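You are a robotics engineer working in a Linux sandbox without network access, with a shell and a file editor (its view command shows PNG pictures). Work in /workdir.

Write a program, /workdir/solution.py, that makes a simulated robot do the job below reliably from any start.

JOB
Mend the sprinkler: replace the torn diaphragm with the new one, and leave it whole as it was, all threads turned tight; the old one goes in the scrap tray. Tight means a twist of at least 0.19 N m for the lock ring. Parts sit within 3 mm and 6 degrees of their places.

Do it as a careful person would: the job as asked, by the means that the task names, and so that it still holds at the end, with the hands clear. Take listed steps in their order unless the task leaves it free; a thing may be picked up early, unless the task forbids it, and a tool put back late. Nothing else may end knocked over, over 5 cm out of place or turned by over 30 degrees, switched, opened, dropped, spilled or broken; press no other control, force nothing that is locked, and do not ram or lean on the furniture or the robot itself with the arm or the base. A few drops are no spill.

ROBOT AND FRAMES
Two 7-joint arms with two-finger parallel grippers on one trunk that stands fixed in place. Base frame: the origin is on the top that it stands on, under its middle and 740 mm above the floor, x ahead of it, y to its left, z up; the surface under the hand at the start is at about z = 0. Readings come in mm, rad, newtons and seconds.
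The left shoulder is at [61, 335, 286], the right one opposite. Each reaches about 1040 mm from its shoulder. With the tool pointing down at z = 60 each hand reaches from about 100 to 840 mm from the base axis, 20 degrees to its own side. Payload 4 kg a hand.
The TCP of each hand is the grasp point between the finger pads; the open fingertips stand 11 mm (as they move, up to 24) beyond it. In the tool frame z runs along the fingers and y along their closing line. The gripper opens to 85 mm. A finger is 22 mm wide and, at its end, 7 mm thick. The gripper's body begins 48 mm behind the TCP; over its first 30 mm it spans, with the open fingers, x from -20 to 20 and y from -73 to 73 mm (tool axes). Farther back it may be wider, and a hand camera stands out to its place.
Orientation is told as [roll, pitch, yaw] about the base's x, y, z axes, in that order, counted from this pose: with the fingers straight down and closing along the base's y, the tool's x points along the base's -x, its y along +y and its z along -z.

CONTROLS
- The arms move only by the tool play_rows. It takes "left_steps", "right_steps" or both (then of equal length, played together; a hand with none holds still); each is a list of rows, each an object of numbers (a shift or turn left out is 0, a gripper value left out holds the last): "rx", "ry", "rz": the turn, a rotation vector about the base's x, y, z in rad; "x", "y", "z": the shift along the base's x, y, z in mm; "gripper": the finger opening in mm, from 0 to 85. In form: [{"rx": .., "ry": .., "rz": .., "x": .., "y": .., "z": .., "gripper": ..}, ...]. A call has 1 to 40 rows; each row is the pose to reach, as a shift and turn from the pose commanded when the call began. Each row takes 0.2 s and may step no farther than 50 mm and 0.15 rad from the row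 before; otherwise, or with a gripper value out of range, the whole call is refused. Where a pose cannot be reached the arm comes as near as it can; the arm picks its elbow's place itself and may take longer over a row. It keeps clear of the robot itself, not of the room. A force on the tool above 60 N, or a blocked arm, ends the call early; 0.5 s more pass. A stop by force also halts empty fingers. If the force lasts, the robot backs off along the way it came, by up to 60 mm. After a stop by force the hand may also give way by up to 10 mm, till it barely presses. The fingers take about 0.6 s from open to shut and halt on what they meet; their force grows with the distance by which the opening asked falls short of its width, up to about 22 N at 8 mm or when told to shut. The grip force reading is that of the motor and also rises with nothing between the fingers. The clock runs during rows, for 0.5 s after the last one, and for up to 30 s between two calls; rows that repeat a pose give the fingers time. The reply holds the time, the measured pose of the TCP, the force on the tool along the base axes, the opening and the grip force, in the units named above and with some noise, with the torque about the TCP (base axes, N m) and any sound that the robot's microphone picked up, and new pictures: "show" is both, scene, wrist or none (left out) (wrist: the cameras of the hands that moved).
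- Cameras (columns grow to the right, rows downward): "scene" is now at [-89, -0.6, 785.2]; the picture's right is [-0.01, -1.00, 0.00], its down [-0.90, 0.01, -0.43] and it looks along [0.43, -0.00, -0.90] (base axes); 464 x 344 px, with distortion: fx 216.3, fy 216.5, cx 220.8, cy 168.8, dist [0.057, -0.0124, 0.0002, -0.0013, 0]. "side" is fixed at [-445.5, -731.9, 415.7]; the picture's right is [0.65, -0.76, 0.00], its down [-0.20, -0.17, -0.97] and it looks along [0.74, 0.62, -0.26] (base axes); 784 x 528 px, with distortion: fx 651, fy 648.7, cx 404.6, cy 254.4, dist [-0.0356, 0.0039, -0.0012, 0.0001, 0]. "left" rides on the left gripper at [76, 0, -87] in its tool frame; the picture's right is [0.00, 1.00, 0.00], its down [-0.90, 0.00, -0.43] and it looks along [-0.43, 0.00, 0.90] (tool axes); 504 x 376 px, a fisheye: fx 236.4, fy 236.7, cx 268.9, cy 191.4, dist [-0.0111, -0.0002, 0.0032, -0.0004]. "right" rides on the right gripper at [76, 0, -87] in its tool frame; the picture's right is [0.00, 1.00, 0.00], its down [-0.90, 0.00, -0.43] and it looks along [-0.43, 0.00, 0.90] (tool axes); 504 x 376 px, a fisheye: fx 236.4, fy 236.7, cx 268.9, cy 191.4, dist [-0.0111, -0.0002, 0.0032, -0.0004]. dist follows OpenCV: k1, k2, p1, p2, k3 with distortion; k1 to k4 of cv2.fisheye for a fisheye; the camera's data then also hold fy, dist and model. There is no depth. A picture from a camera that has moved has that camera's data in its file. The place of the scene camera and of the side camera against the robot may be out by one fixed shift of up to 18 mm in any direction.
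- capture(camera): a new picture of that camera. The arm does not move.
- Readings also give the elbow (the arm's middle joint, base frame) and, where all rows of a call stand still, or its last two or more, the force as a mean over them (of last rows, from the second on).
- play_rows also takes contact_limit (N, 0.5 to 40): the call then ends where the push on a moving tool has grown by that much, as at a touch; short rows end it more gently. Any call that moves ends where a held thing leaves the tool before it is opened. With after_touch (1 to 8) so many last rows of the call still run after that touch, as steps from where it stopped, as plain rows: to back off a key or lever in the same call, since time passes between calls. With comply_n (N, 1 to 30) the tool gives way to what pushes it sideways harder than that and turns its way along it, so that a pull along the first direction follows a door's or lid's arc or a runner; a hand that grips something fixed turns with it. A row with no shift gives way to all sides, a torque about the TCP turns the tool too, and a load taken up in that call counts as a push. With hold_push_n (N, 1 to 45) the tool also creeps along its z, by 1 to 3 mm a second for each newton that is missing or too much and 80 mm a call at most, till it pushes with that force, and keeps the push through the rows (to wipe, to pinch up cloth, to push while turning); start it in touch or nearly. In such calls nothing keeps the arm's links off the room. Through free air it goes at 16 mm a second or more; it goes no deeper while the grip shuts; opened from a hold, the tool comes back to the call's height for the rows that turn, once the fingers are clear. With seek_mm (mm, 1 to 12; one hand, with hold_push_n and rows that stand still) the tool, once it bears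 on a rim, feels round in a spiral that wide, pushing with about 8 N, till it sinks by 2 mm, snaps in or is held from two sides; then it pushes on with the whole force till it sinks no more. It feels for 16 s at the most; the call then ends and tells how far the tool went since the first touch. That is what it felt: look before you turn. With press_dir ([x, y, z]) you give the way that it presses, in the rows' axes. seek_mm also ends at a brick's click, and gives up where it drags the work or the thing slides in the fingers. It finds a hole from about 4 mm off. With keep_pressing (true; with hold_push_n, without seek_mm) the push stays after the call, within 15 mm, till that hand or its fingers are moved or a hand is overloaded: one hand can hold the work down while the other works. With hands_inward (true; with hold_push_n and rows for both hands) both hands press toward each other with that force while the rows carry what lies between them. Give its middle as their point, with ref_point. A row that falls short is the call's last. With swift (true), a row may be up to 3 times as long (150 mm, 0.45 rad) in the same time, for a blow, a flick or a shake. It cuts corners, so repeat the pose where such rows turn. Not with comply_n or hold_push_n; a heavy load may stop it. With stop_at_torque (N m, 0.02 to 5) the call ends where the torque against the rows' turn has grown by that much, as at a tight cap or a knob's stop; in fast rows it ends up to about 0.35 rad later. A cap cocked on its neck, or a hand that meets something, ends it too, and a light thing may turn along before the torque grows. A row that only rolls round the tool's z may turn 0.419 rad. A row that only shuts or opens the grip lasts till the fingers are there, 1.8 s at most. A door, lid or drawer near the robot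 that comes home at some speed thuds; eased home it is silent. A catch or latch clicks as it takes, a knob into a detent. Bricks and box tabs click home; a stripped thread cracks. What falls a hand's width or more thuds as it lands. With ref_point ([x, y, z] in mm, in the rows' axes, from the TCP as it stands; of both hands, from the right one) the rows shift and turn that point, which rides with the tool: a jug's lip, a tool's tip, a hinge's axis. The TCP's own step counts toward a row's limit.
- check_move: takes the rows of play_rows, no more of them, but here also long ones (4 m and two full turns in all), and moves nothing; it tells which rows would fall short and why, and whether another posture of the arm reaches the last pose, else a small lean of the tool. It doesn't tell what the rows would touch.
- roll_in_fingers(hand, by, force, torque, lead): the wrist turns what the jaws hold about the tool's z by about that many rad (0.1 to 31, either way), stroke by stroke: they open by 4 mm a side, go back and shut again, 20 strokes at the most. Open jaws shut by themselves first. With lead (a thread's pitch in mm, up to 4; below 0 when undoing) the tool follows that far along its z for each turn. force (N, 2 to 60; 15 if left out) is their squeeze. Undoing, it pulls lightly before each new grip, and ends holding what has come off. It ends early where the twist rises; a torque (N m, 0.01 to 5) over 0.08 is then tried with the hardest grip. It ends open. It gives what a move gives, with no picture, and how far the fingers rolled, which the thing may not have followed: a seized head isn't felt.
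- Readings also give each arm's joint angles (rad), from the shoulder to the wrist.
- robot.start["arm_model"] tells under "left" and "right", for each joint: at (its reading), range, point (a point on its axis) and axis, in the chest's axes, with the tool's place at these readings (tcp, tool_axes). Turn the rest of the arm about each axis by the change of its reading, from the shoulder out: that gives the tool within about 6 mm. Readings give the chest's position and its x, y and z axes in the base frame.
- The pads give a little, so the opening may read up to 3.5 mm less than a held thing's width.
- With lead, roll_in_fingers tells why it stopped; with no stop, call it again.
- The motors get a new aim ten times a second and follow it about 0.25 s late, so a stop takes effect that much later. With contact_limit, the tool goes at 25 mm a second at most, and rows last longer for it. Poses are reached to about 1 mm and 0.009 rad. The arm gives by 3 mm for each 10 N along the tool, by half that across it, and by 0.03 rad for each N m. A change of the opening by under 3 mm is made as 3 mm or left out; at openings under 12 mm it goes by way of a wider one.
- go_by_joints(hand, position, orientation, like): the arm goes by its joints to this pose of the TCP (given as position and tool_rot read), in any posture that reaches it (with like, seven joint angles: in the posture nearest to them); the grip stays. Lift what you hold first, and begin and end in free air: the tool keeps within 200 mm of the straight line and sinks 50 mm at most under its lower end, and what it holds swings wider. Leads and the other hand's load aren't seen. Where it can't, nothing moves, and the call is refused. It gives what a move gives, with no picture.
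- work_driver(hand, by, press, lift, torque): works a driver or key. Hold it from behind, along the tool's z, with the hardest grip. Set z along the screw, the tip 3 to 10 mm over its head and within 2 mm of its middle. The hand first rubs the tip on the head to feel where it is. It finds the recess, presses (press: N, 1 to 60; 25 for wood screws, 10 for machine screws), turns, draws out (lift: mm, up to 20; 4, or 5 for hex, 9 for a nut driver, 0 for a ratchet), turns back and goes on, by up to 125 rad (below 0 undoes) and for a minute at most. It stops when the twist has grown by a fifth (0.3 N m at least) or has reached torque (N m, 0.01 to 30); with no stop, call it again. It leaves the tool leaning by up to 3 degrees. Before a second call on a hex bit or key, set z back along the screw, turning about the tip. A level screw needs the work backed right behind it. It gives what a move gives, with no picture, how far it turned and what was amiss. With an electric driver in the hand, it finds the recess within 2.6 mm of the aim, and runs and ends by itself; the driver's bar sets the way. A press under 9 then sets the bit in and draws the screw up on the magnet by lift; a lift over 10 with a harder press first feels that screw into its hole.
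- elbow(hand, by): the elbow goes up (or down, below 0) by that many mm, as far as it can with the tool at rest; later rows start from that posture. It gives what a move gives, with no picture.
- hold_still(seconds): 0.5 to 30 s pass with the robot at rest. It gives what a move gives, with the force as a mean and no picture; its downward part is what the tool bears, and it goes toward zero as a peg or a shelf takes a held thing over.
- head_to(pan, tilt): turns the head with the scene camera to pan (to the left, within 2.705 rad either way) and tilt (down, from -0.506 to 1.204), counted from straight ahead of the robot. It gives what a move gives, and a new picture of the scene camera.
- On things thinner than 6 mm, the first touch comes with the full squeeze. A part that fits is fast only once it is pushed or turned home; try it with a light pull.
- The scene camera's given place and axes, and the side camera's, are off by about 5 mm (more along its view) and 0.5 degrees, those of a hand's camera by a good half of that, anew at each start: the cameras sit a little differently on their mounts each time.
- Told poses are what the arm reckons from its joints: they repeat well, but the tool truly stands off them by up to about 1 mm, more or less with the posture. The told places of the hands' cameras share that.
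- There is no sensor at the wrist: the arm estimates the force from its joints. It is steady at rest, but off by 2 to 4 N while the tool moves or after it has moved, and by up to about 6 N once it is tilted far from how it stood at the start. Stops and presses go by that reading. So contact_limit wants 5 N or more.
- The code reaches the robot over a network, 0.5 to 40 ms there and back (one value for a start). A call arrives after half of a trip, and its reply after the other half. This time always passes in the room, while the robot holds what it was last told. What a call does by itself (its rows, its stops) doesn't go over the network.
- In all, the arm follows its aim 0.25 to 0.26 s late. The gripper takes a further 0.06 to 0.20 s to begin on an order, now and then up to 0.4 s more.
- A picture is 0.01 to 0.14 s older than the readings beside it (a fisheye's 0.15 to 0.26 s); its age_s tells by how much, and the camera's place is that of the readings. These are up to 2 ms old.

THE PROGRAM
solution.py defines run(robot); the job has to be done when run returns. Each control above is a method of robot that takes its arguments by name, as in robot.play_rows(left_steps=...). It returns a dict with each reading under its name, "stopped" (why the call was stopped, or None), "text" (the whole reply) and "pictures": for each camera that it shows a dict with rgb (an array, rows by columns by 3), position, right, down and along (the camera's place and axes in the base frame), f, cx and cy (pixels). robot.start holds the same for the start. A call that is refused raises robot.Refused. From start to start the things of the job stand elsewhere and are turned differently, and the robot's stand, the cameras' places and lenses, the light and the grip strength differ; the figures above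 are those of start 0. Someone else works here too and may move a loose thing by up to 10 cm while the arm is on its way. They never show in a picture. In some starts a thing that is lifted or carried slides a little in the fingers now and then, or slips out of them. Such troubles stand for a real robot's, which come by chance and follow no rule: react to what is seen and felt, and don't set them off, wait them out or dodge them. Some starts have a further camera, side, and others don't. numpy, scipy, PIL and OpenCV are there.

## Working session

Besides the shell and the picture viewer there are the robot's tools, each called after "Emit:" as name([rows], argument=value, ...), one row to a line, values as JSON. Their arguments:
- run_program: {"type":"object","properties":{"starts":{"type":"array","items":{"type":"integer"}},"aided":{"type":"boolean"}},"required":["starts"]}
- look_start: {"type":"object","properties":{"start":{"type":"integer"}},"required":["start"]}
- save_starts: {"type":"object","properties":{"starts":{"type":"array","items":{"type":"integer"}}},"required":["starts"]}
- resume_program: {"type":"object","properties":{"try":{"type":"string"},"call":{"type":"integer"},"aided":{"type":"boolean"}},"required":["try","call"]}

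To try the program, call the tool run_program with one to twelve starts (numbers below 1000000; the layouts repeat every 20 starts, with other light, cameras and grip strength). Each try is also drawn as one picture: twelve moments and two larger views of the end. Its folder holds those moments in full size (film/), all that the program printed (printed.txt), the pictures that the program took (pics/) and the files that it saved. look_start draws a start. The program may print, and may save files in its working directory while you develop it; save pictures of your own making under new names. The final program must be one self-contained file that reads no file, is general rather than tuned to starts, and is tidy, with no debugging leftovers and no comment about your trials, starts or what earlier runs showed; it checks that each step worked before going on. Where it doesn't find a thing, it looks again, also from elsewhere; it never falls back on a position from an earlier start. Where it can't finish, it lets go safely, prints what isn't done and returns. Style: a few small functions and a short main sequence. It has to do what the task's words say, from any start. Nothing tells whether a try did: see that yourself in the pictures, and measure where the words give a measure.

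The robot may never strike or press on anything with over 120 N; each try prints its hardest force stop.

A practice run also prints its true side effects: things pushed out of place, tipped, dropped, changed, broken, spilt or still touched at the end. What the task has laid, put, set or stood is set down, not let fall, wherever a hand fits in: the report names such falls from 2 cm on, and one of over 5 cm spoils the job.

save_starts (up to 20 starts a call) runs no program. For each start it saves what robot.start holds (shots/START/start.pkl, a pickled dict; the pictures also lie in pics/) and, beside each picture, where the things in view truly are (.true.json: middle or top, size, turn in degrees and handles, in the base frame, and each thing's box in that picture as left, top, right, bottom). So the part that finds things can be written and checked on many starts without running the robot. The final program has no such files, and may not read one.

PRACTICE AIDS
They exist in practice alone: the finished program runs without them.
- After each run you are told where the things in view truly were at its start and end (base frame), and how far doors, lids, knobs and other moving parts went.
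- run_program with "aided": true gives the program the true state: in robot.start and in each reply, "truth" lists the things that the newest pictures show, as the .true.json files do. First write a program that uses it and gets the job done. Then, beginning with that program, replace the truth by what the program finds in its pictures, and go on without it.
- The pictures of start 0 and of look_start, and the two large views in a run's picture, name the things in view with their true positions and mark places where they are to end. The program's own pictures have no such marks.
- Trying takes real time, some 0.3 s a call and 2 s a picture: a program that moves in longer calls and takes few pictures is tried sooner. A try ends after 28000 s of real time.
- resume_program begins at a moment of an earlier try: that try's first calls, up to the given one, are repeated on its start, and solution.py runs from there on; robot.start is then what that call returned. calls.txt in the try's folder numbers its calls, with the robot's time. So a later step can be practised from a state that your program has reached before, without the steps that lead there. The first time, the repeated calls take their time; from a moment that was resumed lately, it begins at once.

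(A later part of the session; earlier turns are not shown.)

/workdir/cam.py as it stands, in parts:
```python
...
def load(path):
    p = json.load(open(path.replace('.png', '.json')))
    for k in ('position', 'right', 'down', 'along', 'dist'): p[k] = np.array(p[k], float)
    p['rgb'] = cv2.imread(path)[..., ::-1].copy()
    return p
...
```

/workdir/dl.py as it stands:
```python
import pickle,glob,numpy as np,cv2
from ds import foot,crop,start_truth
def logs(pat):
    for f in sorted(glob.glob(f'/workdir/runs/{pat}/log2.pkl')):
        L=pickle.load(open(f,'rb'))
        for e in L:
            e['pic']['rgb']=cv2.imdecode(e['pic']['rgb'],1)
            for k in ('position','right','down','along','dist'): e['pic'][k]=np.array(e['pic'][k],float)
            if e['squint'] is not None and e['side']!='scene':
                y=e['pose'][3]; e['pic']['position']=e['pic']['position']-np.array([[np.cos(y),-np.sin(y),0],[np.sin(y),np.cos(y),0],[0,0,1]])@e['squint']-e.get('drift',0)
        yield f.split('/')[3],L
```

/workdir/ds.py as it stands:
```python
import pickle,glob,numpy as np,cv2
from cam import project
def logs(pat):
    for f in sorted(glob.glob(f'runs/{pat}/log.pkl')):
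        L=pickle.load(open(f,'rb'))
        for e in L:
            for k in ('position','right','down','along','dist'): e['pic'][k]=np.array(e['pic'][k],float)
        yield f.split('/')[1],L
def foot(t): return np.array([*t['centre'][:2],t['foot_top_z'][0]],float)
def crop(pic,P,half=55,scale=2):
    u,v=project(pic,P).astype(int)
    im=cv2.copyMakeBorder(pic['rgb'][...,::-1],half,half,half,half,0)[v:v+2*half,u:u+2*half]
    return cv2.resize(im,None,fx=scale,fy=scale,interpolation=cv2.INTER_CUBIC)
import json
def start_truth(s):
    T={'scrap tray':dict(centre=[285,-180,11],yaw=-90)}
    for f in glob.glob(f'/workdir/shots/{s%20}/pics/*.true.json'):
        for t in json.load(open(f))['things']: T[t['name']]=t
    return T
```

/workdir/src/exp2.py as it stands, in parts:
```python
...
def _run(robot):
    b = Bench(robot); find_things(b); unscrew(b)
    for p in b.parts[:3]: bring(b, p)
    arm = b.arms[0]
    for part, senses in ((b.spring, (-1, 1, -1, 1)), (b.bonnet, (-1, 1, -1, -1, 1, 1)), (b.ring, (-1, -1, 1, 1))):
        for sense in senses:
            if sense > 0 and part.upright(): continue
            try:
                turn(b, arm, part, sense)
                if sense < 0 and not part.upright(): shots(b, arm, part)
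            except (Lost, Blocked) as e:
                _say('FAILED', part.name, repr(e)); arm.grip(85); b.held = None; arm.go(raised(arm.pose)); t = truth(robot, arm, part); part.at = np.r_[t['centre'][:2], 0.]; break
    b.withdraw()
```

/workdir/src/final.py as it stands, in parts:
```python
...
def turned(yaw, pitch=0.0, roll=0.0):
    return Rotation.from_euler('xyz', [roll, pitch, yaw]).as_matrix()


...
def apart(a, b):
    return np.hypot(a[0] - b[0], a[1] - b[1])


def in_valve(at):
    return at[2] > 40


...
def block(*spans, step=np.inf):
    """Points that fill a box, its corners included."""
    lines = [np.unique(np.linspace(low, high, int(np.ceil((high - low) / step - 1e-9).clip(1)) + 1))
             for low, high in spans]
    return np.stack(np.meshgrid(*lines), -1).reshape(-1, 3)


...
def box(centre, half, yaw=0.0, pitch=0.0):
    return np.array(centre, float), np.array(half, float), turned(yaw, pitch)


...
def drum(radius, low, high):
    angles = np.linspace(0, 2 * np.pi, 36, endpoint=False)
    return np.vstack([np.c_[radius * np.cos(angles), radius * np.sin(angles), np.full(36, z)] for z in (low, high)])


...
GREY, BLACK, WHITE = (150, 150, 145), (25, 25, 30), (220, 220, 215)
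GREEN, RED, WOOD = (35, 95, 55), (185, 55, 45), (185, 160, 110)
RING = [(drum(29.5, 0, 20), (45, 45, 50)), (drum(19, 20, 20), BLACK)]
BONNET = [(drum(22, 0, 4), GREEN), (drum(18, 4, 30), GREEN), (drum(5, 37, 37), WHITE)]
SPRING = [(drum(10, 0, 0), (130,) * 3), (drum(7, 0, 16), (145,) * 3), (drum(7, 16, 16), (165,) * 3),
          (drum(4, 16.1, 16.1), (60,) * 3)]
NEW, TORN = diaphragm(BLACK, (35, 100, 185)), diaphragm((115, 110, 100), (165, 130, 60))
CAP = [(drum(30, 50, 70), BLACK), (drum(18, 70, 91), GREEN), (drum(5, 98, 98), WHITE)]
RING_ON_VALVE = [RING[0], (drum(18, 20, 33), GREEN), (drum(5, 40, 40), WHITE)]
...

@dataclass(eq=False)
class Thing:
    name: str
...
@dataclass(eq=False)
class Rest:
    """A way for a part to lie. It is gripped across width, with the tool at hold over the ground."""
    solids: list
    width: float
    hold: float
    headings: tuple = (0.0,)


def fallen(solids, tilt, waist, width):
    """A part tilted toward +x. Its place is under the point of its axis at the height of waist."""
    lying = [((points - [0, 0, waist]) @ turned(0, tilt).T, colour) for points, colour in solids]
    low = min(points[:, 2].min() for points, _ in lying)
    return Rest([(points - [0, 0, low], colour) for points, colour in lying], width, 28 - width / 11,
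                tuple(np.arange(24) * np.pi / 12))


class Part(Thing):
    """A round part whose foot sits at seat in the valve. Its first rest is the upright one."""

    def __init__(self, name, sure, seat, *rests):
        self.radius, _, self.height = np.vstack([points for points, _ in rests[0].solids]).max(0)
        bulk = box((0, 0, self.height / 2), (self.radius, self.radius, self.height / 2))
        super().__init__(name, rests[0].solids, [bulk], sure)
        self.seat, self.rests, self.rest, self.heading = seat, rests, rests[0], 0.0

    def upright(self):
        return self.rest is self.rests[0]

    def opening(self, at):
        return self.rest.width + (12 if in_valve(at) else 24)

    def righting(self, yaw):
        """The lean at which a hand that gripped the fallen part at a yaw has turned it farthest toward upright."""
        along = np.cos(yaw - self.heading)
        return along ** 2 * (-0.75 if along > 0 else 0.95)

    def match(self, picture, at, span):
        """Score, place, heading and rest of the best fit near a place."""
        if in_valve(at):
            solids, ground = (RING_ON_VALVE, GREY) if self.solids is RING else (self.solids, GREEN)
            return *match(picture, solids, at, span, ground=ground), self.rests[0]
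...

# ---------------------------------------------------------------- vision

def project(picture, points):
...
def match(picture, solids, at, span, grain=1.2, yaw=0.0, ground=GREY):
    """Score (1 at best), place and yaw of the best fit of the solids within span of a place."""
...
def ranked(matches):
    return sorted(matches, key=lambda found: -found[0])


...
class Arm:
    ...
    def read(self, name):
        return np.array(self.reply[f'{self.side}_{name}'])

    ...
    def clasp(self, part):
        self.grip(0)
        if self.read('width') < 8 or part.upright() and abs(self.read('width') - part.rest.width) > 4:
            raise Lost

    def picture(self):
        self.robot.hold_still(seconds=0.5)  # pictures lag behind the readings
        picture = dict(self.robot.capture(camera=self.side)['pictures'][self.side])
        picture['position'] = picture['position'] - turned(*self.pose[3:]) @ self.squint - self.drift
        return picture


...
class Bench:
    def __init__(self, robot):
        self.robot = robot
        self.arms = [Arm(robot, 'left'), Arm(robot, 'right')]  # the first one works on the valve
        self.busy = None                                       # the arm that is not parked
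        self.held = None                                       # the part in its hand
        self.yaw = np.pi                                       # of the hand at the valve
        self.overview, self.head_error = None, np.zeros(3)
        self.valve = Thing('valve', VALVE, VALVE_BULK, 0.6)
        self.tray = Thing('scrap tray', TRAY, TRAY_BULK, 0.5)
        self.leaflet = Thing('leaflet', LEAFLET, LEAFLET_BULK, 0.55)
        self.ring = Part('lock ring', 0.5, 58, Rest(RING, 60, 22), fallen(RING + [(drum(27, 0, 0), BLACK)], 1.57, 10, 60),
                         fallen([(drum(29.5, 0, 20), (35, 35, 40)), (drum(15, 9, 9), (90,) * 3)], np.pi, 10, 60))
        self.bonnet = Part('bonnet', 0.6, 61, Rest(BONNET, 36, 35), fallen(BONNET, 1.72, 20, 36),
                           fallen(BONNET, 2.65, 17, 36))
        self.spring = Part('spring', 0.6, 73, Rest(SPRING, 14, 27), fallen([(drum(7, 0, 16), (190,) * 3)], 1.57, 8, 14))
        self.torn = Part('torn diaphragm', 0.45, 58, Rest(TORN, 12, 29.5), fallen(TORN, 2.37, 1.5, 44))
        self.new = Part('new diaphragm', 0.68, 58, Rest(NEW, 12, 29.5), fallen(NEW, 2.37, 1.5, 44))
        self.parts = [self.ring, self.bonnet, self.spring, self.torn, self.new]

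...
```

```bash
cd /workdir && grep -h "NOW\|FAILED\|NOTE\|REFUSED" runs/025_*/trace.txt | cut -c1-230; grep -v "door\|swing\|sight" runs/025_start23/trace.txt | grep -B14 -m1 "!! lower Unf" | cut -c1-200;  tail -n 24 runs/025_start47/trace.txt | head -12 | cut -c1-200
```

```text
 272.9 NOW spring -1 lean 0.95 [328.0, 157.0, 7.0] 90 heading 173
 334.0 NOW spring 1 lean 0.95 [326.0, 160.0, 8.0] 0 heading 353
 361.2 NOW spring -1 lean 0.95 [326.0, 160.0, 7.0] 90 heading 173
 427.1 NOW spring 1 lean 0.95 [327.0, 159.0, 8.0] 0 heading 353
 463.1 NOW bonnet -1 lean 0.95 [457.0, -55.0, 19.0] 99 heading 342
 528.6     NOTE play_rows ['the right upper arm leant on something, up to 43 N', 'hardest press of base, trunk or arm so far: 42 N']
 266.5 NOW spring -1 lean 0.95 [422.0, 46.0, 7.0] 90 heading 252
 341.7 NOW spring 1 lean 0.95 [422.0, 47.0, 8.0] 0 heading 72
 369.2 NOW spring -1 lean 0.95 [421.0, 44.0, 7.0] 90 heading 252
 444.0 NOW spring 1 lean 0.95 [422.0, 47.0, 8.0] 0 heading 72
 476.6 NOW bonnet -1 lean 0.95 [391.0, 234.0, 19.0] 99 heading 96
 538.5 NOW bonnet 1 lean 0.95 [400.0, 247.0, 19.0] 0 heading 277
 567.2 NOW bonnet -1 lean 0.95 [404.0, 237.0, 19.0] 99 heading 96
 629.0 NOW bonnet -1 lean 0.95 [398.0, 245.0, 19.0] 180 heading 96
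 690.6 NOW bonnet 1 lean 0.95 [405.0, 246.0, 19.0] 99 heading 275
 718.3 NOW bonnet 1 lean 0.95 [400.0, 249.0, 19.0] 0 heading 274
 747.7 NOW lock ring -1 lean 0.95 [427.0, 198.0, 10.0] 180 heading 64
 803.8 NOW lock ring -1 lean 0.95 [399.0, 134.0, 10.0] 180 heading 65
 864.0 NOW lock ring 1 lean 0.95 [387.0, 132.0, 10.0] 180 heading 245
 892.5 NOW lock ring 1 lean 0.95 [404.0, 127.0, 10.0] 180 heading 244
 262.5 NOW spring -1 lean 0.95 [311.0, 176.0, 7.0] 90 heading 72
 321.7 NOW spring 1 lean 0.95 [318.0, 174.0, 8.0] 0 heading 253
 349.6 NOW spring -1 lean 0.95 [322.0, 172.0, 7.0] 90 heading 72
 408.7 NOW spring 1 lean 0.95 [317.0, 175.0, 8.0] 0 heading 253
 441.0 NOW bonnet -1 lean 0.95 [269.0, -13.0, 19.0] 100 heading 53
 500.0 NOW bonnet 1 lean 0.95 [413.0, 375.0, 19.0] 0 heading 270
 528.9 NOW bonnet -1 lean 0.95 [274.0, -23.0, 19.0] 99 heading 53
 589.9 NOW bonnet -1 lean 0.87 [300.0, -12.0, 19.0] 178 heading 45
 650.5 NOW bonnet 1 lean 0.95 [421.0, 370.0, 19.0] 99 heading 267
 677.0 NOW bonnet 1 lean 0.95 [420.0, 378.0, 19.0] 0 heading 273
 703.4 NOW lock ring -1 lean 0.95 [329.0, 154.0, 10.0] 180 heading 65
 761.0 NOW lock ring -1 lean 0.93 [309.0, 64.0, 10.0] 180 heading 73
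 478.9 PIC 28 #288 right dia[230, 127, 0] bon[457, -55, -14]/99 rin[420, 180, 0] torn[420, 40, 58] tra[220, -85, 0]
 487.1 POSTURE 0.69 [ 0.01  0.81 -1.08  1.57  0.75  1.22 -0.02] [ 0.35  0.58 -0.39  1.59  0.25  1.02  0.39] right
 488.1 PIC 29 #293 right dia[230, 127, 0] spr[327, 159, 0] bon[457, -55, -14]/99 rin[420, 180, 0] torn[420, 40, 58] tra[220, -85, 0]
 490.1 PIC 30 #296 right dia[230, 127, 0] spr[327, 159, 0] bon[457, -55, -14]/99 rin[420, 180, 0] torn[420, 40, 58] tra[220, -85, 0]
 496.7 PIC 31 #301 right dia[230, 127, 0] spr[327, 159, 0] bon[457, -55, -14]/99 rin[420, 180, 0] torn[420, 40, 58] tra[220, -85, 0]
 498.7 PIC 32 #304 right dia[230, 127, 0] spr[327, 159, 0] bon[457, -55, -14]/99 rin[420, 180, 0] torn[420, 40, 58] tra[220, -85, 0]
 498.7 take  bonnet (right)
 507.8   POSTURE 0.62 [ 0.51  0.82  0.25  1.15 -0.38  1.5  -0.52] [ 0.22  0.85 -0.37  1.13  0.03  1.45 -0.8 ] right
 512.2   . #311 [10]   [462.7 -56.5  27.2] yaw 2.850 w 60.1 F [-1.  -0.3  1.2] Tz -0.02
 516.2 = take (right,0.95)
 516.2 lay_aside  right bonnet (right) 0.95
 516.2   lower  right bonnet [480. -60.   0.] 0.95
 526.1     POSTURE 0.70 [-0.02  1.11 -1.1   0.99  0.61  1.62  2.  ] [ 0.19  0.92 -0.4   1.01  0.06  1.51  2.33] right
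 528.6     NOTE play_rows ['the right upper arm leant on something, up to 43 N', 'hardest press of base, trunk or arm so far: 42 N']
 528.6   !! lower Unfinished the right arm did not get through
 789.3 take  lock ring (left)
 799.5   POSTURE 0.76 [ 0.5   0.76 -1.17  1.85  0.91  1.43  0.3 ] [ 0.93  0.48 -0.41  1.86  0.54  1.11  0.69] left
 803.9   . #534 [10]   [304.7  59.5  24.6] yaw 0.824 w 84.8 F [ 0.8 -0.7  1. ] Tz 0.08
 808.1 = take (left,0.95)
 808.1 lay_aside  left lock ring (left) 0.95
 808.1   lower  left lock ring [300.  80.   0.] 0.95
 816.1     . #543 [6]  STOP the force on the tool  [314.8 112.   41.3] yaw 1.135 w 59.2 F [ 1.3 -0.1  3. ] Tz -0.19
 816.1   = lower 15.83
 816.1   let_go  left lock ring [300.  80.   0.]
 818.7 . #545    [322.8 128.6  89.1] yaw 1.133 w 84.0 F [0.5 0.1 0.4] Tz 0.04
 819.7 PIC 64 #547 left
 819.7 Traceback (most recent call last):
```

View /workdir/runs/025_start23/film.png

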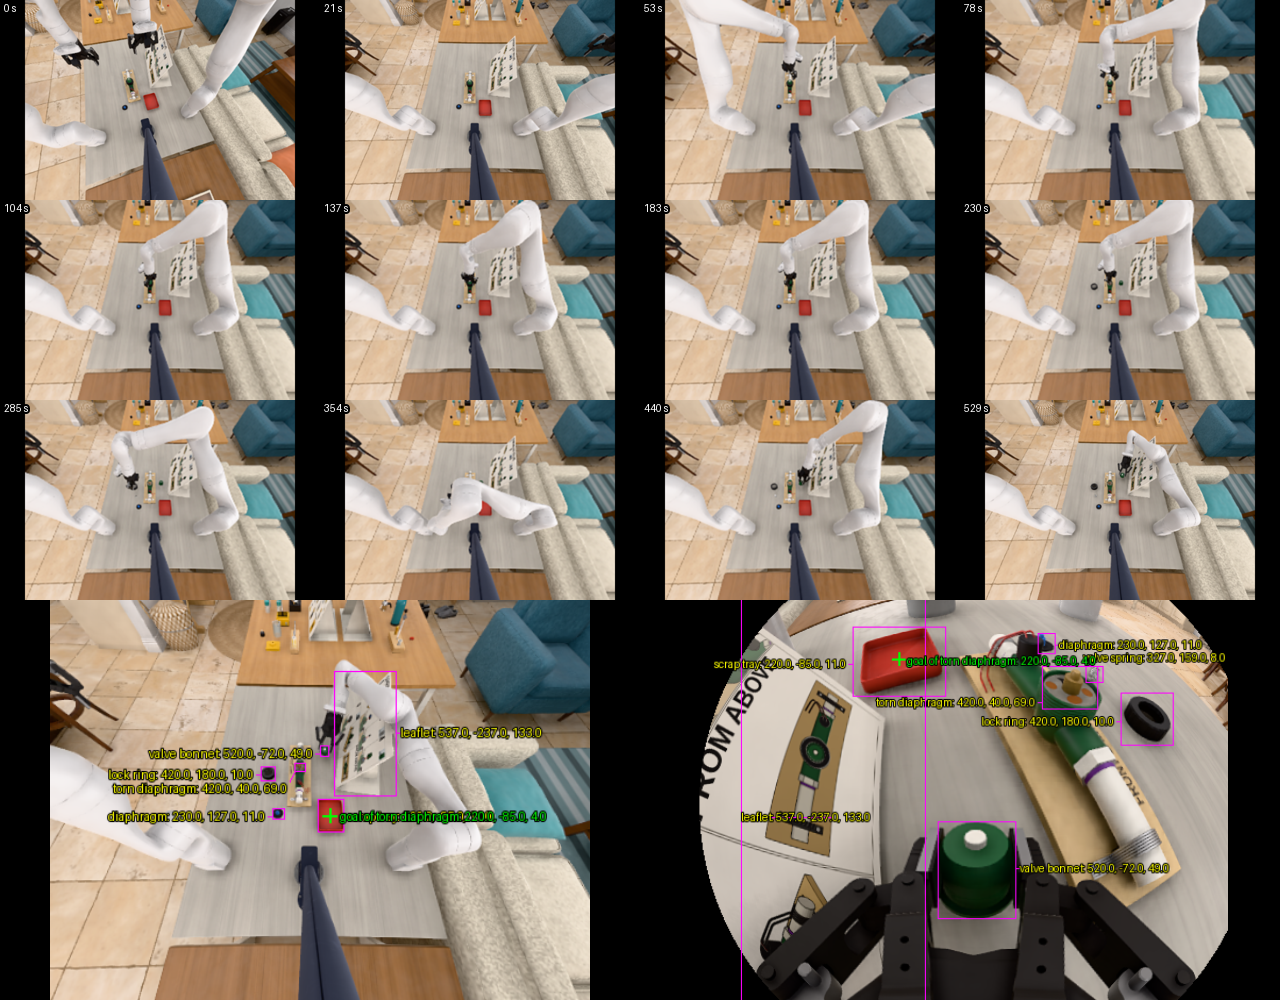

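```bash
cd /workdir && python3 - <<'E'
from dl import *
import cv2
exec(open('src/final.py').read())
rows=[]
N={'spring':'valve spring','bonnet':'valve bonnet','lock ring':'lock ring'}
for name,rest,sz,k in (('spring',1,50,7),('bonnet',1,110,3),('bonnet',2,110,2),('lock ring',2,130,2)):
    S=[]
    for n,L in logs('025_*'):
        c=[e for e in L if e.get('label') and e['label'][:2]==(name,rest) and e['pose'][2]<120]
        for e in c[:3 if name=='spring' else 2]:
            t=e['truth'][N[name]]; u,v=project(e['pic'],np.array([t['centre']]))
            im=cv2.getRectSubPix(e['pic']['rgb'],(sz,sz),(float(u[0]),float(v[0])))
            S.append(cv2.resize(im,(180,180),interpolation=cv2.INTER_CUBIC))
    rows+=S[:9 if name=='spring' else 3]
cv2.imwrite('v/ringup.png',np.vstack([np.hstack(rows[:9]),np.hstack(rows[9:18])])[...,::-1])
E
```

```text
(no output)
```

View /workdir/v/ringup.png

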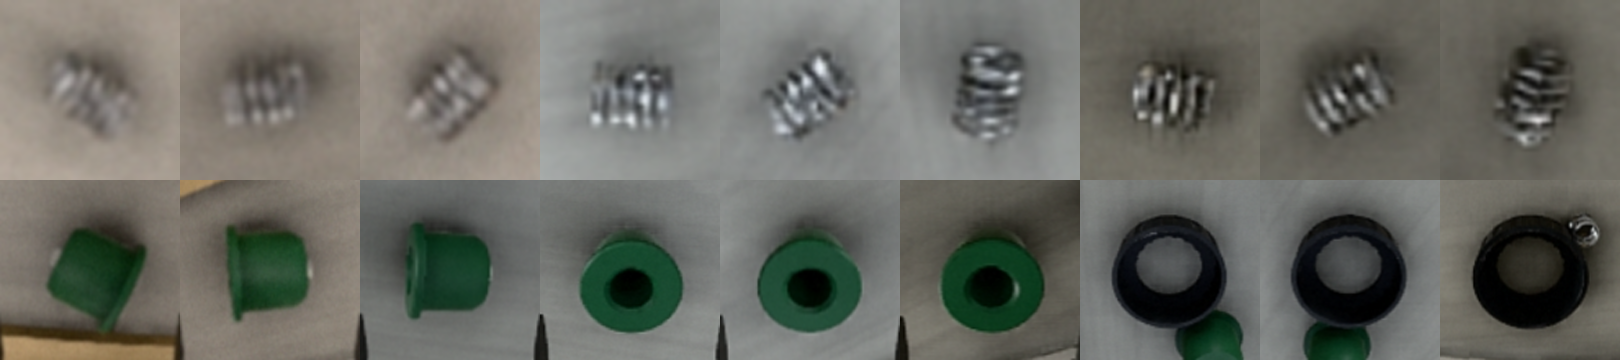

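```bash
cd /workdir && cat > t16.py <<'E'
from dl import *
import sys
exec(open('src/final.py').read())
np.set_printoptions(precision=2,suppress=True,linewidth=220)
D=[]
for n,L in logs('02[245]_*'):
    for e in L:
        t=e['truth'].get('valve spring')
        if e['pose'] is None or not t or t['centre'][2]>10 or e['side']=='scene': continue
        close=e['pose'][2]<120
        if apart(t['centre'],e['pose'] if close else (e['pose'][:3]+e['pic']['position'])/2)>(15 if close else 110) or abs(e['pose'][4])>0.4: continue
        lab=e.get('label'); h=lab[2] if lab and lab[0]=='spring' else None
        D.append((n,e['pic'],np.r_[t['centre'][:2],0.],close,t['tilt']==90,h))
def coil(p,n,hi,lo,r=7):
    z0=8-p*(n-1)/2
    return [(drum(r,0,16),(lo,)*3)]+[(drum(r,z0+p*k-p/4,z0+p*k+p/4),(hi,)*3) for k in range(n)]
def strip(p,n,hi,lo,z=11,w=6):
    z0=-p*(n-1)/2
    return [(block((-8,8),(-7,7),(z-3,z-3)),(lo,)*3)]+[(block((z0+p*k-p/4,z0+p*k+p/4),(-w,w),(z,z)),(hi,)*3) for k in range(n)]
if __name__=='__main__':
  up=np.array([match(p,SPRING,at,15)[0] for n,p,at,c,l,h in D]); C=np.array([d[3] for d in D]); Ly=np.array([d[4] for d in D])
  q=lambda x: np.percentile(x,[0,20,50,100])
  print('upright tpl: close up',q(up[C&~Ly]),'close lying',q(up[C&Ly]),'far up',q(up[~C&~Ly]),'far lying',q(up[~C&Ly]),(C&Ly).sum(),(~C&Ly).sum())
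  for name,S,g in [('p%.1f n%d g%.1f'%(p,n,g),strip(p,n,190,100),g) for p,n in ((3.2,5),(3.6,4),(3.6,5),(4.0,4),(4.5,4)) for g in (0.4,0.6)]:
    R=[ranked(match(p,S,at,6,g,y) for y in np.arange(12)*np.pi/12)[0] for n,p,at,c,l,h in D]; s=np.array([r[0] for r in R])
    he=[abs(np.degrees(np.arcsin(np.sin(r[2]-d[5])))) for r,d in zip(R,D) if d[5] is not None and d[3]]
    print(name,'close up',q(s[C&~Ly]),'close lying',q(s[C&Ly]),'far lying',q(s[~C&Ly]),'head err',q(he))
E
python3 t16.py
```

```text
upright tpl: close up [0.54 0.59 0.69 0.77] close lying [0.3  0.35 0.37 0.43] far up [0.53 0.57 0.64 0.83] far lying [0.3  0.34 0.37 0.49] 18 26
p3.2 n5 g0.4 close up [0.14 0.16 0.17 0.22] close lying [0.22 0.3  0.37 0.54] far lying [0.1  0.12 0.22 0.4 ] head err [ 2.13  2.13  2.33 17.13]
p3.2 n5 g0.6 close up [0.18 0.19 0.24 0.33] close lying [0.2  0.31 0.33 0.43] far lying [0.18 0.2  0.24 0.33] head err [ 2.13  2.13  2.33 17.13]
p3.6 n4 g0.4 close up [0.16 0.19 0.21 0.28] close lying [0.17 0.27 0.31 0.44] far lying [0.1  0.14 0.22 0.55] head err [ 2.13  2.13  2.33 81.71]
p3.6 n4 g0.6 close up [0.18 0.23 0.25 0.29] close lying [0.21 0.28 0.31 0.4 ] far lying [0.15 0.2  0.25 0.47] head err [ 2.13  2.13  2.33 87.87]
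p3.6 n5 g0.4 close up [0.15 0.16 0.18 0.27] close lying [0.17 0.24 0.31 0.45] far lying [0.1  0.13 0.21 0.51] head err [ 2.13  2.13  4.52 87.87]
p3.6 n5 g0.6 close up [0.18 0.2  0.22 0.28] close lying [0.21 0.24 0.31 0.43] far lying [0.15 0.19 0.23 0.44] head err [ 2.13  2.13  6.71 87.87]
p4.0 n4 g0.4 close up [0.18 0.21 0.22 0.28] close lying [0.16 0.22 0.26 0.35] far lying [0.08 0.13 0.2  0.46] head err [ 2.13  2.13  4.52 87.87]
p4.0 n4 g0.6 close up [0.18 0.2  0.23 0.28] close lying [0.19 0.24 0.26 0.31] far lying [0.13 0.18 0.22 0.4 ] head err [ 2.13  2.13  4.52 87.87]
p4.5 n4 g0.4 close up [0.22 0.26 0.3  0.35] close lying [0.17 0.22 0.25 0.35] far lying [0.11 0.14 0.24 0.36] head err [ 2.13  6.71 12.77 87.87]
p4.5 n4 g0.6 close up [0.21 0.25 0.27 0.37] close lying [0.19 0.25 0.28 0.37] far lying [0.14 0.19 0.24 0.33] head err [ 2.13  2.33  7.5  87.87]
```

```bash
cd /workdir && cat > t17.py <<'E'
from t16 import *
C=np.array([d[3] for d in D]); Ly=np.array([d[4] for d in D]); q=lambda x: np.percentile(x,[0,20,50,100])
def strip(p,n,hi,lo,z=11,w=6,halo=None):
    z0=-p*(n-1)/2
    return ([(drum(halo[0],0,0),(halo[1],)*3)] if halo else [])+[(block((-8,8),(-7,7),(z-3,z-3)),(lo,)*3)]+[(block((z0+p*k-p/4,z0+p*k+p/4),(-w,w),(z,z)),(hi,)*3) for k in range(n)]
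T=[('p%.1f hi%d lo%d w%d g%.1f'%(p,hi,lo,w,g),strip(p,5,hi,lo,w=w),g) for p,hi,lo,w,g in ((2.9,165,115,6,.4),(3.1,165,115,6,.4),(3.3,165,115,6,.4),(3.1,165,115,5,.3),(3.1,155,125,6,.4),(3.1,180,120,6,.4),(3.1,150,100,6,.4),(3.1,170,130,6,.3))]
T+=[('smudge %d %d %d g%.1f'%(r,h,lo,g),[(drum(r,0,0),(h,)*3),(drum(6,7,7),(lo,)*3)],g) for r,h,lo in ((11,135,135),(11,130,145),(9,125,125),(13,138,128),(10,130,160)) for g in (1.2,2.0)]
for name,S,g in T:
    R=[ranked(match(p,S,at,6,g,y) for y in (np.arange(12)*np.pi/12 if g<1 else [0]))[0] for n,p,at,c,l,h in D]; s=np.array([r[0] for r in R])
    he=[abs(np.degrees(np.arcsin(np.sin(r[2]-d[5])))) for r,d in zip(R,D) if d[5] is not None and d[3]]
    print(name,'close up',q(s[C&~Ly]),'close lying',q(s[C&Ly]),'far lying',q(s[~C&Ly]),'head',q(he)[2:],'pos',q([apart(r[1],d[2]) for r,d in zip(R,D) if d[4]])[2:])
E
python3 t17.py
```

```text
p2.9 hi165 lo115 w6 g0.4 close up [0.13 0.18 0.19 0.21] close lying [0.24 0.28 0.34 0.42] far lying [0.11 0.14 0.21 0.37] head [ 2.33 17.13] pos [3.17 7.2 ]
p3.1 hi165 lo115 w6 g0.4 close up [0.16 0.17 0.19 0.22] close lying [0.23 0.34 0.38 0.51] far lying [0.13 0.14 0.24 0.43] head [ 2.33 17.13] pos [2.16 6.07]
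p3.3 hi165 lo115 w6 g0.4 close up [0.16 0.18 0.2  0.25] close lying [0.26 0.32 0.4  0.56] far lying [0.14 0.18 0.25 0.46] head [ 2.33 12.67] pos [2.12 6.62]
p3.1 hi165 lo115 w5 g0.3 close up [0.17 0.18 0.2  0.27] close lying [0.26 0.4  0.42 0.59] far lying [0.12 0.15 0.27 0.47] head [ 2.33 17.13] pos [1.53 6.29]
p3.1 hi155 lo125 w6 g0.4 close up [0.17 0.19 0.2  0.24] close lying [0.26 0.35 0.39 0.5 ] far lying [0.15 0.17 0.24 0.46] head [ 2.33 17.13] pos [2.35 5.97]
p3.1 hi180 lo120 w6 g0.4 close up [0.14 0.17 0.17 0.21] close lying [0.21 0.33 0.36 0.52] far lying [0.1  0.13 0.24 0.39] head [ 2.33 36.71] pos [2.21 6.77]
p3.1 hi150 lo100 w6 g0.4 close up [0.18 0.2  0.2  0.25] close lying [0.26 0.33 0.38 0.48] far lying [0.13 0.17 0.24 0.46] head [ 2.33 17.13] pos [2.26 5.98]
p3.1 hi170 lo130 w6 g0.3 close up [0.15 0.18 0.18 0.25] close lying [0.25 0.39 0.41 0.59] far lying [0.11 0.13 0.26 0.45] head [ 2.33 17.13] pos [2.5  6.85]
smudge 11 135 135 g1.2 close up [0.34 0.38 0.43 0.47] close lying [0.36 0.44 0.52 0.64] far lying [0.31 0.46 0.52 0.68] head [72.67 72.87] pos [2.63 7.44]
smudge 11 135 135 g2.0 close up [0.4  0.53 0.65 0.77] close lying [0.67 0.75 0.78 0.87] far lying [0.56 0.73 0.78 0.85] head [72.67 72.87] pos [2.13 5.78]
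smudge 11 130 145 g1.2 close up [0.26 0.3  0.33 0.5 ] close lying [0.39 0.42 0.47 0.68] far lying [0.38 0.41 0.48 0.58] head [72.67 72.87] pos [3.02 8.4 ]
smudge 11 130 145 g2.0 close up [0.46 0.49 0.53 0.7 ] close lying [0.64 0.65 0.7  0.81] far lying [0.55 0.63 0.69 0.79] head [72.67 72.87] pos [2.95 7.83]
smudge 9 125 125 g1.2 close up [0.27 0.31 0.43 0.47] close lying [0.39 0.43 0.5  0.72] far lying [0.36 0.43 0.48 0.62] head [72.67 72.87] pos [2.74 9.09]
smudge 9 125 125 g2.0 close up [0.42 0.56 0.68 0.75] close lying [0.63 0.68 0.76 0.85] far lying [0.45 0.68 0.72 0.82] head [72.67 72.87] pos [2.44 6.76]
smudge 13 138 128 g1.2 close up [0.34 0.37 0.44 0.62] close lying [0.36 0.41 0.46 0.61] far lying [0.26 0.42 0.47 0.61] head [72.67 72.87] pos [4.69 9.14]
smudge 13 138 128 g2.0 close up [0.48 0.61 0.7  0.82] close lying [0.61 0.71 0.77 0.87] far lying [0.55 0.75 0.78 0.88] head [72.67 72.87] pos [2.38 6.49]
smudge 10 130 160 g1.2 close up [0.23 0.29 0.37 0.61] close lying [0.21 0.31 0.42 0.62] far lying [0.26 0.35 0.41 0.54] head [72.67 72.87] pos [3.43 9.47]
smudge 10 130 160 g2.0 close up [0.36 0.44 0.55 0.8 ] close lying [0.26 0.38 0.46 0.64] far lying [0.25 0.32 0.38 0.59] head [72.67 72.87] pos [ 5.19 10.75]
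```

```bash
cd /workdir && python3 - <<'E'
s=open('src/final.py').read()
def rep(a,b,n=1):
    global s
    assert s.count(a)==n,(s.count(a),a)
    s=s.replace(a,b)
def span(a,b,new):
    global s
    i=s.index(a); j=s.index(b,i); s=s[:i]+new+s[j:]
span('@dataclass(eq=False)\nclass Rest:','# ---------------------------------------------------------------- vision','''class Rest:
    """A way for a part to lie: upright, or at a tilt toward +x with its waist over its place.

    It is gripped across width, with the tool at hold over the ground, and matched at the given grains.
    """

    def __init__(self, solids, width, hold=None, tilt=0.0, waist=0.0, grains=(1.2,)):
        solids = [((points - [0, 0, waist]) @ turned(0, tilt).T, colour) for points, colour in solids]
        low = min(points[:, 2].min() for points, _ in solids)
        self.solids = [(points - [0, 0, low], colour) for points, colour in solids]
        self.width, self.hold, self.tilt, self.grains = width, hold or 28 - width / 11, tilt, grains
        self.headings = np.arange(24) * np.pi / 12 if 0 < tilt < np.pi else [0.0]

    def match(self, picture, at, span, heading):
        eye = (picture['position'] - at) @ turned(heading)
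        solids = sorted(self.solids, key=lambda solid: -np.linalg.norm(solid[0].mean(0) - eye))
        ground, scores = {4: RED, 12: WOOD}.get(at[2], GREY), []
        for grain in self.grains:
            score, at, _ = match(picture, solids, at, 4 if scores else span, grain, heading, ground)
            scores.append(score)
        return np.mean(scores), at, heading, self


class Part(Thing):
    """A round part whose foot sits at seat in the valve. Its first rest is the upright one."""

    def __init__(self, name, seat, *rests):
        self.radius, _, self.height = np.vstack([points for points, _ in rests[0].solids]).max(0)
        bulk = box((0, 0, self.height / 2), (self.radius, self.radius, self.height / 2))
        super().__init__(name, rests[0].solids, [bulk], 0.68)
        self.seat, self.rests, self.rest, self.heading = seat, rests, rests[0], 0.0

    def opening(self, at):
        return self.rest.width + (12 if in_valve(at) else 24)

    def along(self, yaw):
        """How well a hand at a yaw lines up with the way that the part has fallen, from -1 to 1."""
        return np.cos(yaw - self.heading) if self.rest.tilt < np.pi else -1.0

    def righting(self, yaw):
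        """The lean at which a hand that gripped the fallen part at a yaw has turned it farthest toward upright."""
        return self.along(yaw) ** 2 * (-0.75 if self.along(yaw) > 0 else 0.95)

    def match(self, picture, at, span):
        """Score, place, heading and rest of the best fit near a place; of like fits, the one that is expected."""
        if in_valve(at):
            solids, ground = (RING_ON_VALVE, GREY) if self.name == 'lock ring' else (self.solids, GREEN)
            return *match(picture, solids, at, span, ground=ground), self.rests[0]
        return max((rest.match(picture, at, span, heading) for rest in self.rests for heading in rest.headings),
                   key=lambda found: found[0] + 0.02 * (found[3] is self.rest) * (1 + np.cos(found[2] - self.heading)))


''')
rep('''NEW, TORN =''','''COILS = [(block((0, 0), (-10, 10), (-2, 18)) + [7, 0, 0], (135,) * 3), (block((0, 0), (-7, 7), (0, 16)), (115,) * 3)] + \\
        [(block((-4, -4), (-5, 5), (z, z + 1.6)), (165,) * 3) for z in np.arange(0.8, 15, 3.2)]
NEW, TORN =''')
rep("BONNET = [(drum(22, 0, 4), GREEN), (drum(18, 4, 30), GREEN), (drum(5, 37, 37), WHITE)]",
    "BONNET = [(drum(22, 0, 4), GREEN), (drum(18, 4, 30), GREEN), (drum(5, 37, 37), WHITE), (drum(9, 0, 0), BLACK)]")
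span("        self.ring = Part(","        self.parts = [",'''        side, top = np.pi / 2, np.pi
        self.ring = Part('lock ring', 58, Rest(RING, 60, 22), Rest(RING + [(drum(27, 0, 0), BLACK)], 60, None, side, 10),
                         Rest([(drum(29.5, 0, 20), BLACK), (drum(17, 9.9, 9.9) , (120,) * 3)], 60, None, top))
        self.bonnet = Part('bonnet', 61, Rest(BONNET, 36, 35), Rest(BONNET, 36, None, 1.72, 20),
                           Rest(BONNET, 44, 35, top))
        self.spring = Part('spring', 73, Rest(SPRING, 14, 27), Rest(COILS, 14, None, side, 8, (2.0, 0.35)))
        self.torn = Part('torn diaphragm', 58, Rest(TORN, 12, 29.5), Rest(TORN, 44, None, 2.37, 1.5))
        self.new = Part('new diaphragm', 58, Rest(NEW, 12, 29.5), Rest(NEW, 44, None, 2.37, 1.5))
''')
s=s.replace("not part.upright()","part.rest.tilt").replace("part.upright()","not part.rest.tilt")
open('src/final.py','w').write(s)
E
grep -n "rest.tilt" src/final.py | cut -c1-160
cat > t18.py <<'E'
# classification of rests on labelled pictures
from dl import *
import sys,collections
exec(open('src/final.py').read())
np.set_printoptions(precision=2,suppress=True,linewidth=220)
class Stub: start=pickle.load(open('shots/0/start.pkl','rb'))
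b=Bench(Stub); N={'lock ring':b.ring,'valve bonnet':b.bonnet,'valve spring':b.spring,'torn diaphragm':b.torn,'diaphragm':b.new}
R=collections.defaultdict(list); only=sys.argv[1:]
for n,L in logs('02[2-9]_*'):
    for e in L:
      for name,part in N.items():
        t=e['truth'].get(name)
        if only and not any(o in name for o in only): continue
        if e['pose'] is None or not t or t['centre'][2]>35 or e['side']=='scene': continue
        close=e['pose'][2]<120
        if apart(t['centre'],e['pose'] if close else (e['pose'][:3]+e['pic']['position'])/2)>(15 if close else 110) or abs(e['pose'][4])>0.4: continue
        k=0 if t['tilt']<10 or (part is b.spring and t['tilt']>170) else 2 if t['tilt']>170 else 1
        if len(R[name,k,close])>24: continue
        lab=e.get('label'); h=lab[2] if lab and lab[0]==part.name and k==1 else None
        at=np.r_[t['centre'][:2],4. if k==0 and t['foot_top_z'][0]==4 else 0.]
        F=[ranked(r.match(e['pic'],at,12,y) for y in r.headings)[0] for r in part.rests]
        R[name,k,close].append((F[k][0],F[k][0]-max(f[0] for i,f in enumerate(F) if i!=k),apart(F[k][1],at),abs(np.degrees(np.angle(np.exp(1j*(F[k][2]-h))))) if h is not None else 0))
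q=lambda x: np.percentile(x,[0,20,50,100])
for key in sorted(R):
    v=np.array(R[key])
    if len(v): print(*key,len(v),'score',q(v[:,0]),'margin',q(v[:,1])[:3],'pos',q(v[:,2])[2:],'head',np.sort(v[:,3])[-5:].round() if v[:,3].any() else '')
E
time python3 t18.py
```

```text
206:        return np.cos(yaw - self.heading) if self.rest.tilt < np.pi else -1.0
386:        if self.read('width') < 8 or not part.rest.tilt and abs(self.read('width') - part.rest.width) > 4:
660:        arm, pose = bench.stance(arms, part, at) if not part.rest.tilt else bench.fallen_stance(arms, part)
662:        if not part.rest.tilt and not in_valve(at) and not pose[4]:
690:    return arm, pose[4] if not part.rest.tilt else part.righting(pose[3])
713:            if lower(bench, arm, part, at, lean) < (8 if not part.rest.tilt else 25):
744:            if goal and arm is arms[0] and not part.rest.tilt and not lean:
diaphragm 0 False 15 score [0.8  0.86 0.87 0.89] margin [0.1  0.16 0.2 ] pos [1.78 4.54] head 
diaphragm 0 True 22 score [0.78 0.85 0.87 0.9 ] margin [0.2  0.31 0.35] pos [0.92 1.86] head 
diaphragm 1 False 7 score [0.7  0.71 0.77 0.84] margin [0.16 0.35 0.4 ] pos [5.52 9.15] head 
lock ring 0 False 25 score [0.7  0.75 0.78 0.86] margin [0.1  0.13 0.14] pos [2.25 5.34] head 
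lock ring 0 True 18 score [0.7  0.76 0.82 0.87] margin [0.1  0.12 0.14] pos [0.63 1.38] head 
lock ring 1 False 5 score [0.7  0.7  0.76 0.77] margin [0.33 0.4  0.51] pos [1.97 3.31] head 
lock ring 1 True 5 score [0.7  0.74 0.76 0.79] margin [0.35 0.39 0.42] pos [0.8  1.57] head 
lock ring 2 False 12 score [0.66 0.71 0.75 0.83] margin [-0.02 -0.01  0.05] pos [1.17 2.04] head 
lock ring 2 True 13 score [0.64 0.67 0.72 0.77] margin [-0.07 -0.04 -0.01] pos [0.96 1.43] head 
torn diaphragm 0 False 7 score [0.61 0.61 0.62 0.67] margin [0.01 0.02 0.03] pos [2.99 5.15] head 
torn diaphragm 0 True 8 score [0.62 0.64 0.66 0.69] margin [0.14 0.19 0.21] pos [1.22 1.93] head 
valve bonnet 0 False 19 score [0.75 0.79 0.83 0.86] margin [0.38 0.42 0.45] pos [2.44 6.03] head 
valve bonnet 0 True 16 score [0.8  0.82 0.85 0.89] margin [0.38 0.41 0.42] pos [0.69 1.26] head 
valve bonnet 1 False 15 score [0.47 0.49 0.63 0.73] margin [0.1  0.19 0.3 ] pos [2.68 4.94] head [8. 8. 9. 9. 9.]
valve bonnet 1 True 15 score [0.44 0.49 0.57 0.73] margin [0.1  0.16 0.24] pos [2.59 4.92] head [8. 8. 9. 9. 9.]
valve bonnet 2 False 6 score [0.69 0.7  0.73 0.75] margin [0.34 0.37 0.38] pos [0.81 1.69] head 
valve bonnet 2 True 6 score [0.68 0.69 0.7  0.72] margin [0.26 0.26 0.28] pos [0.6  1.08] head 
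valve spring 0 False 11 score [0.53 0.57 0.64 0.83] margin [0.05 0.14 0.29] pos [1.89 5.  ] head 
valve spring 0 True 19 score [0.54 0.6  0.72 0.78] margin [0.1  0.16 0.27] pos [2.25 3.91] head 
valve spring 1 False 25 score [0.34 0.41 0.45 0.54] margin [-0.1   0.01  0.08] pos [1.64 4.74] head [178. 178. 178. 178. 178.]
valve spring 1 True 18 score [0.45 0.5  0.56 0.72] margin [0.09 0.11 0.19] pos [1.49 3.03] head [178. 178. 178. 178. 178.]
real	0m41.132s
user	0m41.077s
sys	0m0.132s
```

```bash
cd /workdir && python3 - <<'E'
s=open('src/final.py').read()
def rep(a,b,n=1):
    global s
    assert s.count(a)==n,(s.count(a),a)
    s=s.replace(a,b)
def span(a,b,new):
    global s
    i=s.index(a); j=s.index(b,i); s=s[:i]+new+s[j:]
rep(", (drum(5, 37, 37), WHITE), (drum(9, 0, 0), BLACK)]",", (drum(5, 37, 37), WHITE)]")
rep("(drum(18, 4, 30), GREEN)","(np.vstack([drum(18, 4, 31), drum(13, 35, 35)]), GREEN)")
rep('''        solids = sorted(self.solids, key=lambda solid: -np.linalg.norm(solid[0].mean(0) - eye))
''','''        solids = sorted(self.solids, key=lambda solid: -np.linalg.norm(solid[0].mean(0) - eye) * (0 < self.tilt < np.pi))
''')
rep("Rest([(drum(29.5, 0, 20), BLACK), (drum(17, 9.9, 9.9) , (120,) * 3)], 60, None, top))","Rest([(drum(29.5, 0, 20), BLACK), (drum(18, 15, 15), (115,) * 3)], 60, None, top))")
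rep("Rest(BONNET, 44, 35, top))","Rest(BONNET[:2] + [(drum(9, 0, 0), BLACK)], 44, 35, top))")
open('src/final.py','w').write(s)
E
python3 t18.py bonnet ring | grep -v spring
```

```text
lock ring 0 False 25 score [0.7  0.75 0.78 0.86] margin [0.1  0.11 0.13] pos [2.25 5.34] head 
lock ring 0 True 18 score [0.7  0.76 0.82 0.87] margin [0.09 0.12 0.14] pos [0.63 1.38] head 
lock ring 1 False 5 score [0.7  0.7  0.76 0.77] margin [0.33 0.4  0.51] pos [1.97 3.31] head 
lock ring 1 True 5 score [0.7  0.74 0.76 0.79] margin [0.35 0.39 0.42] pos [0.8  1.57] head 
lock ring 2 False 12 score [0.67 0.72 0.76 0.84] margin [-0.    0.01  0.06] pos [1.28 2.32] head 
lock ring 2 True 13 score [0.65 0.68 0.73 0.79] margin [-0.05 -0.03  0.01] pos [0.82 1.66] head 
valve bonnet 0 False 19 score [0.74 0.78 0.82 0.86] margin [0.39 0.41 0.43] pos [2.4  5.78] head 
valve bonnet 0 True 16 score [0.79 0.81 0.84 0.89] margin [0.4  0.41 0.43] pos [0.73 1.35] head 
valve bonnet 1 False 15 score [0.47 0.51 0.55 0.72] margin [0.13 0.19 0.25] pos [1.6  6.01] head [ 8.  8.  9.  9. 99.]
valve bonnet 1 True 15 score [0.46 0.5  0.54 0.71] margin [0.11 0.15 0.2 ] pos [1.33 8.3 ] head [ 8.  8.  9.  9. 97.]
valve bonnet 2 False 6 score [0.7  0.7  0.73 0.78] margin [0.27 0.32 0.32] pos [1.6  2.65] head 
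valve bonnet 2 True 6 score [0.69 0.7  0.72 0.74] margin [0.19 0.22 0.25] pos [1.24 1.93] head 
```

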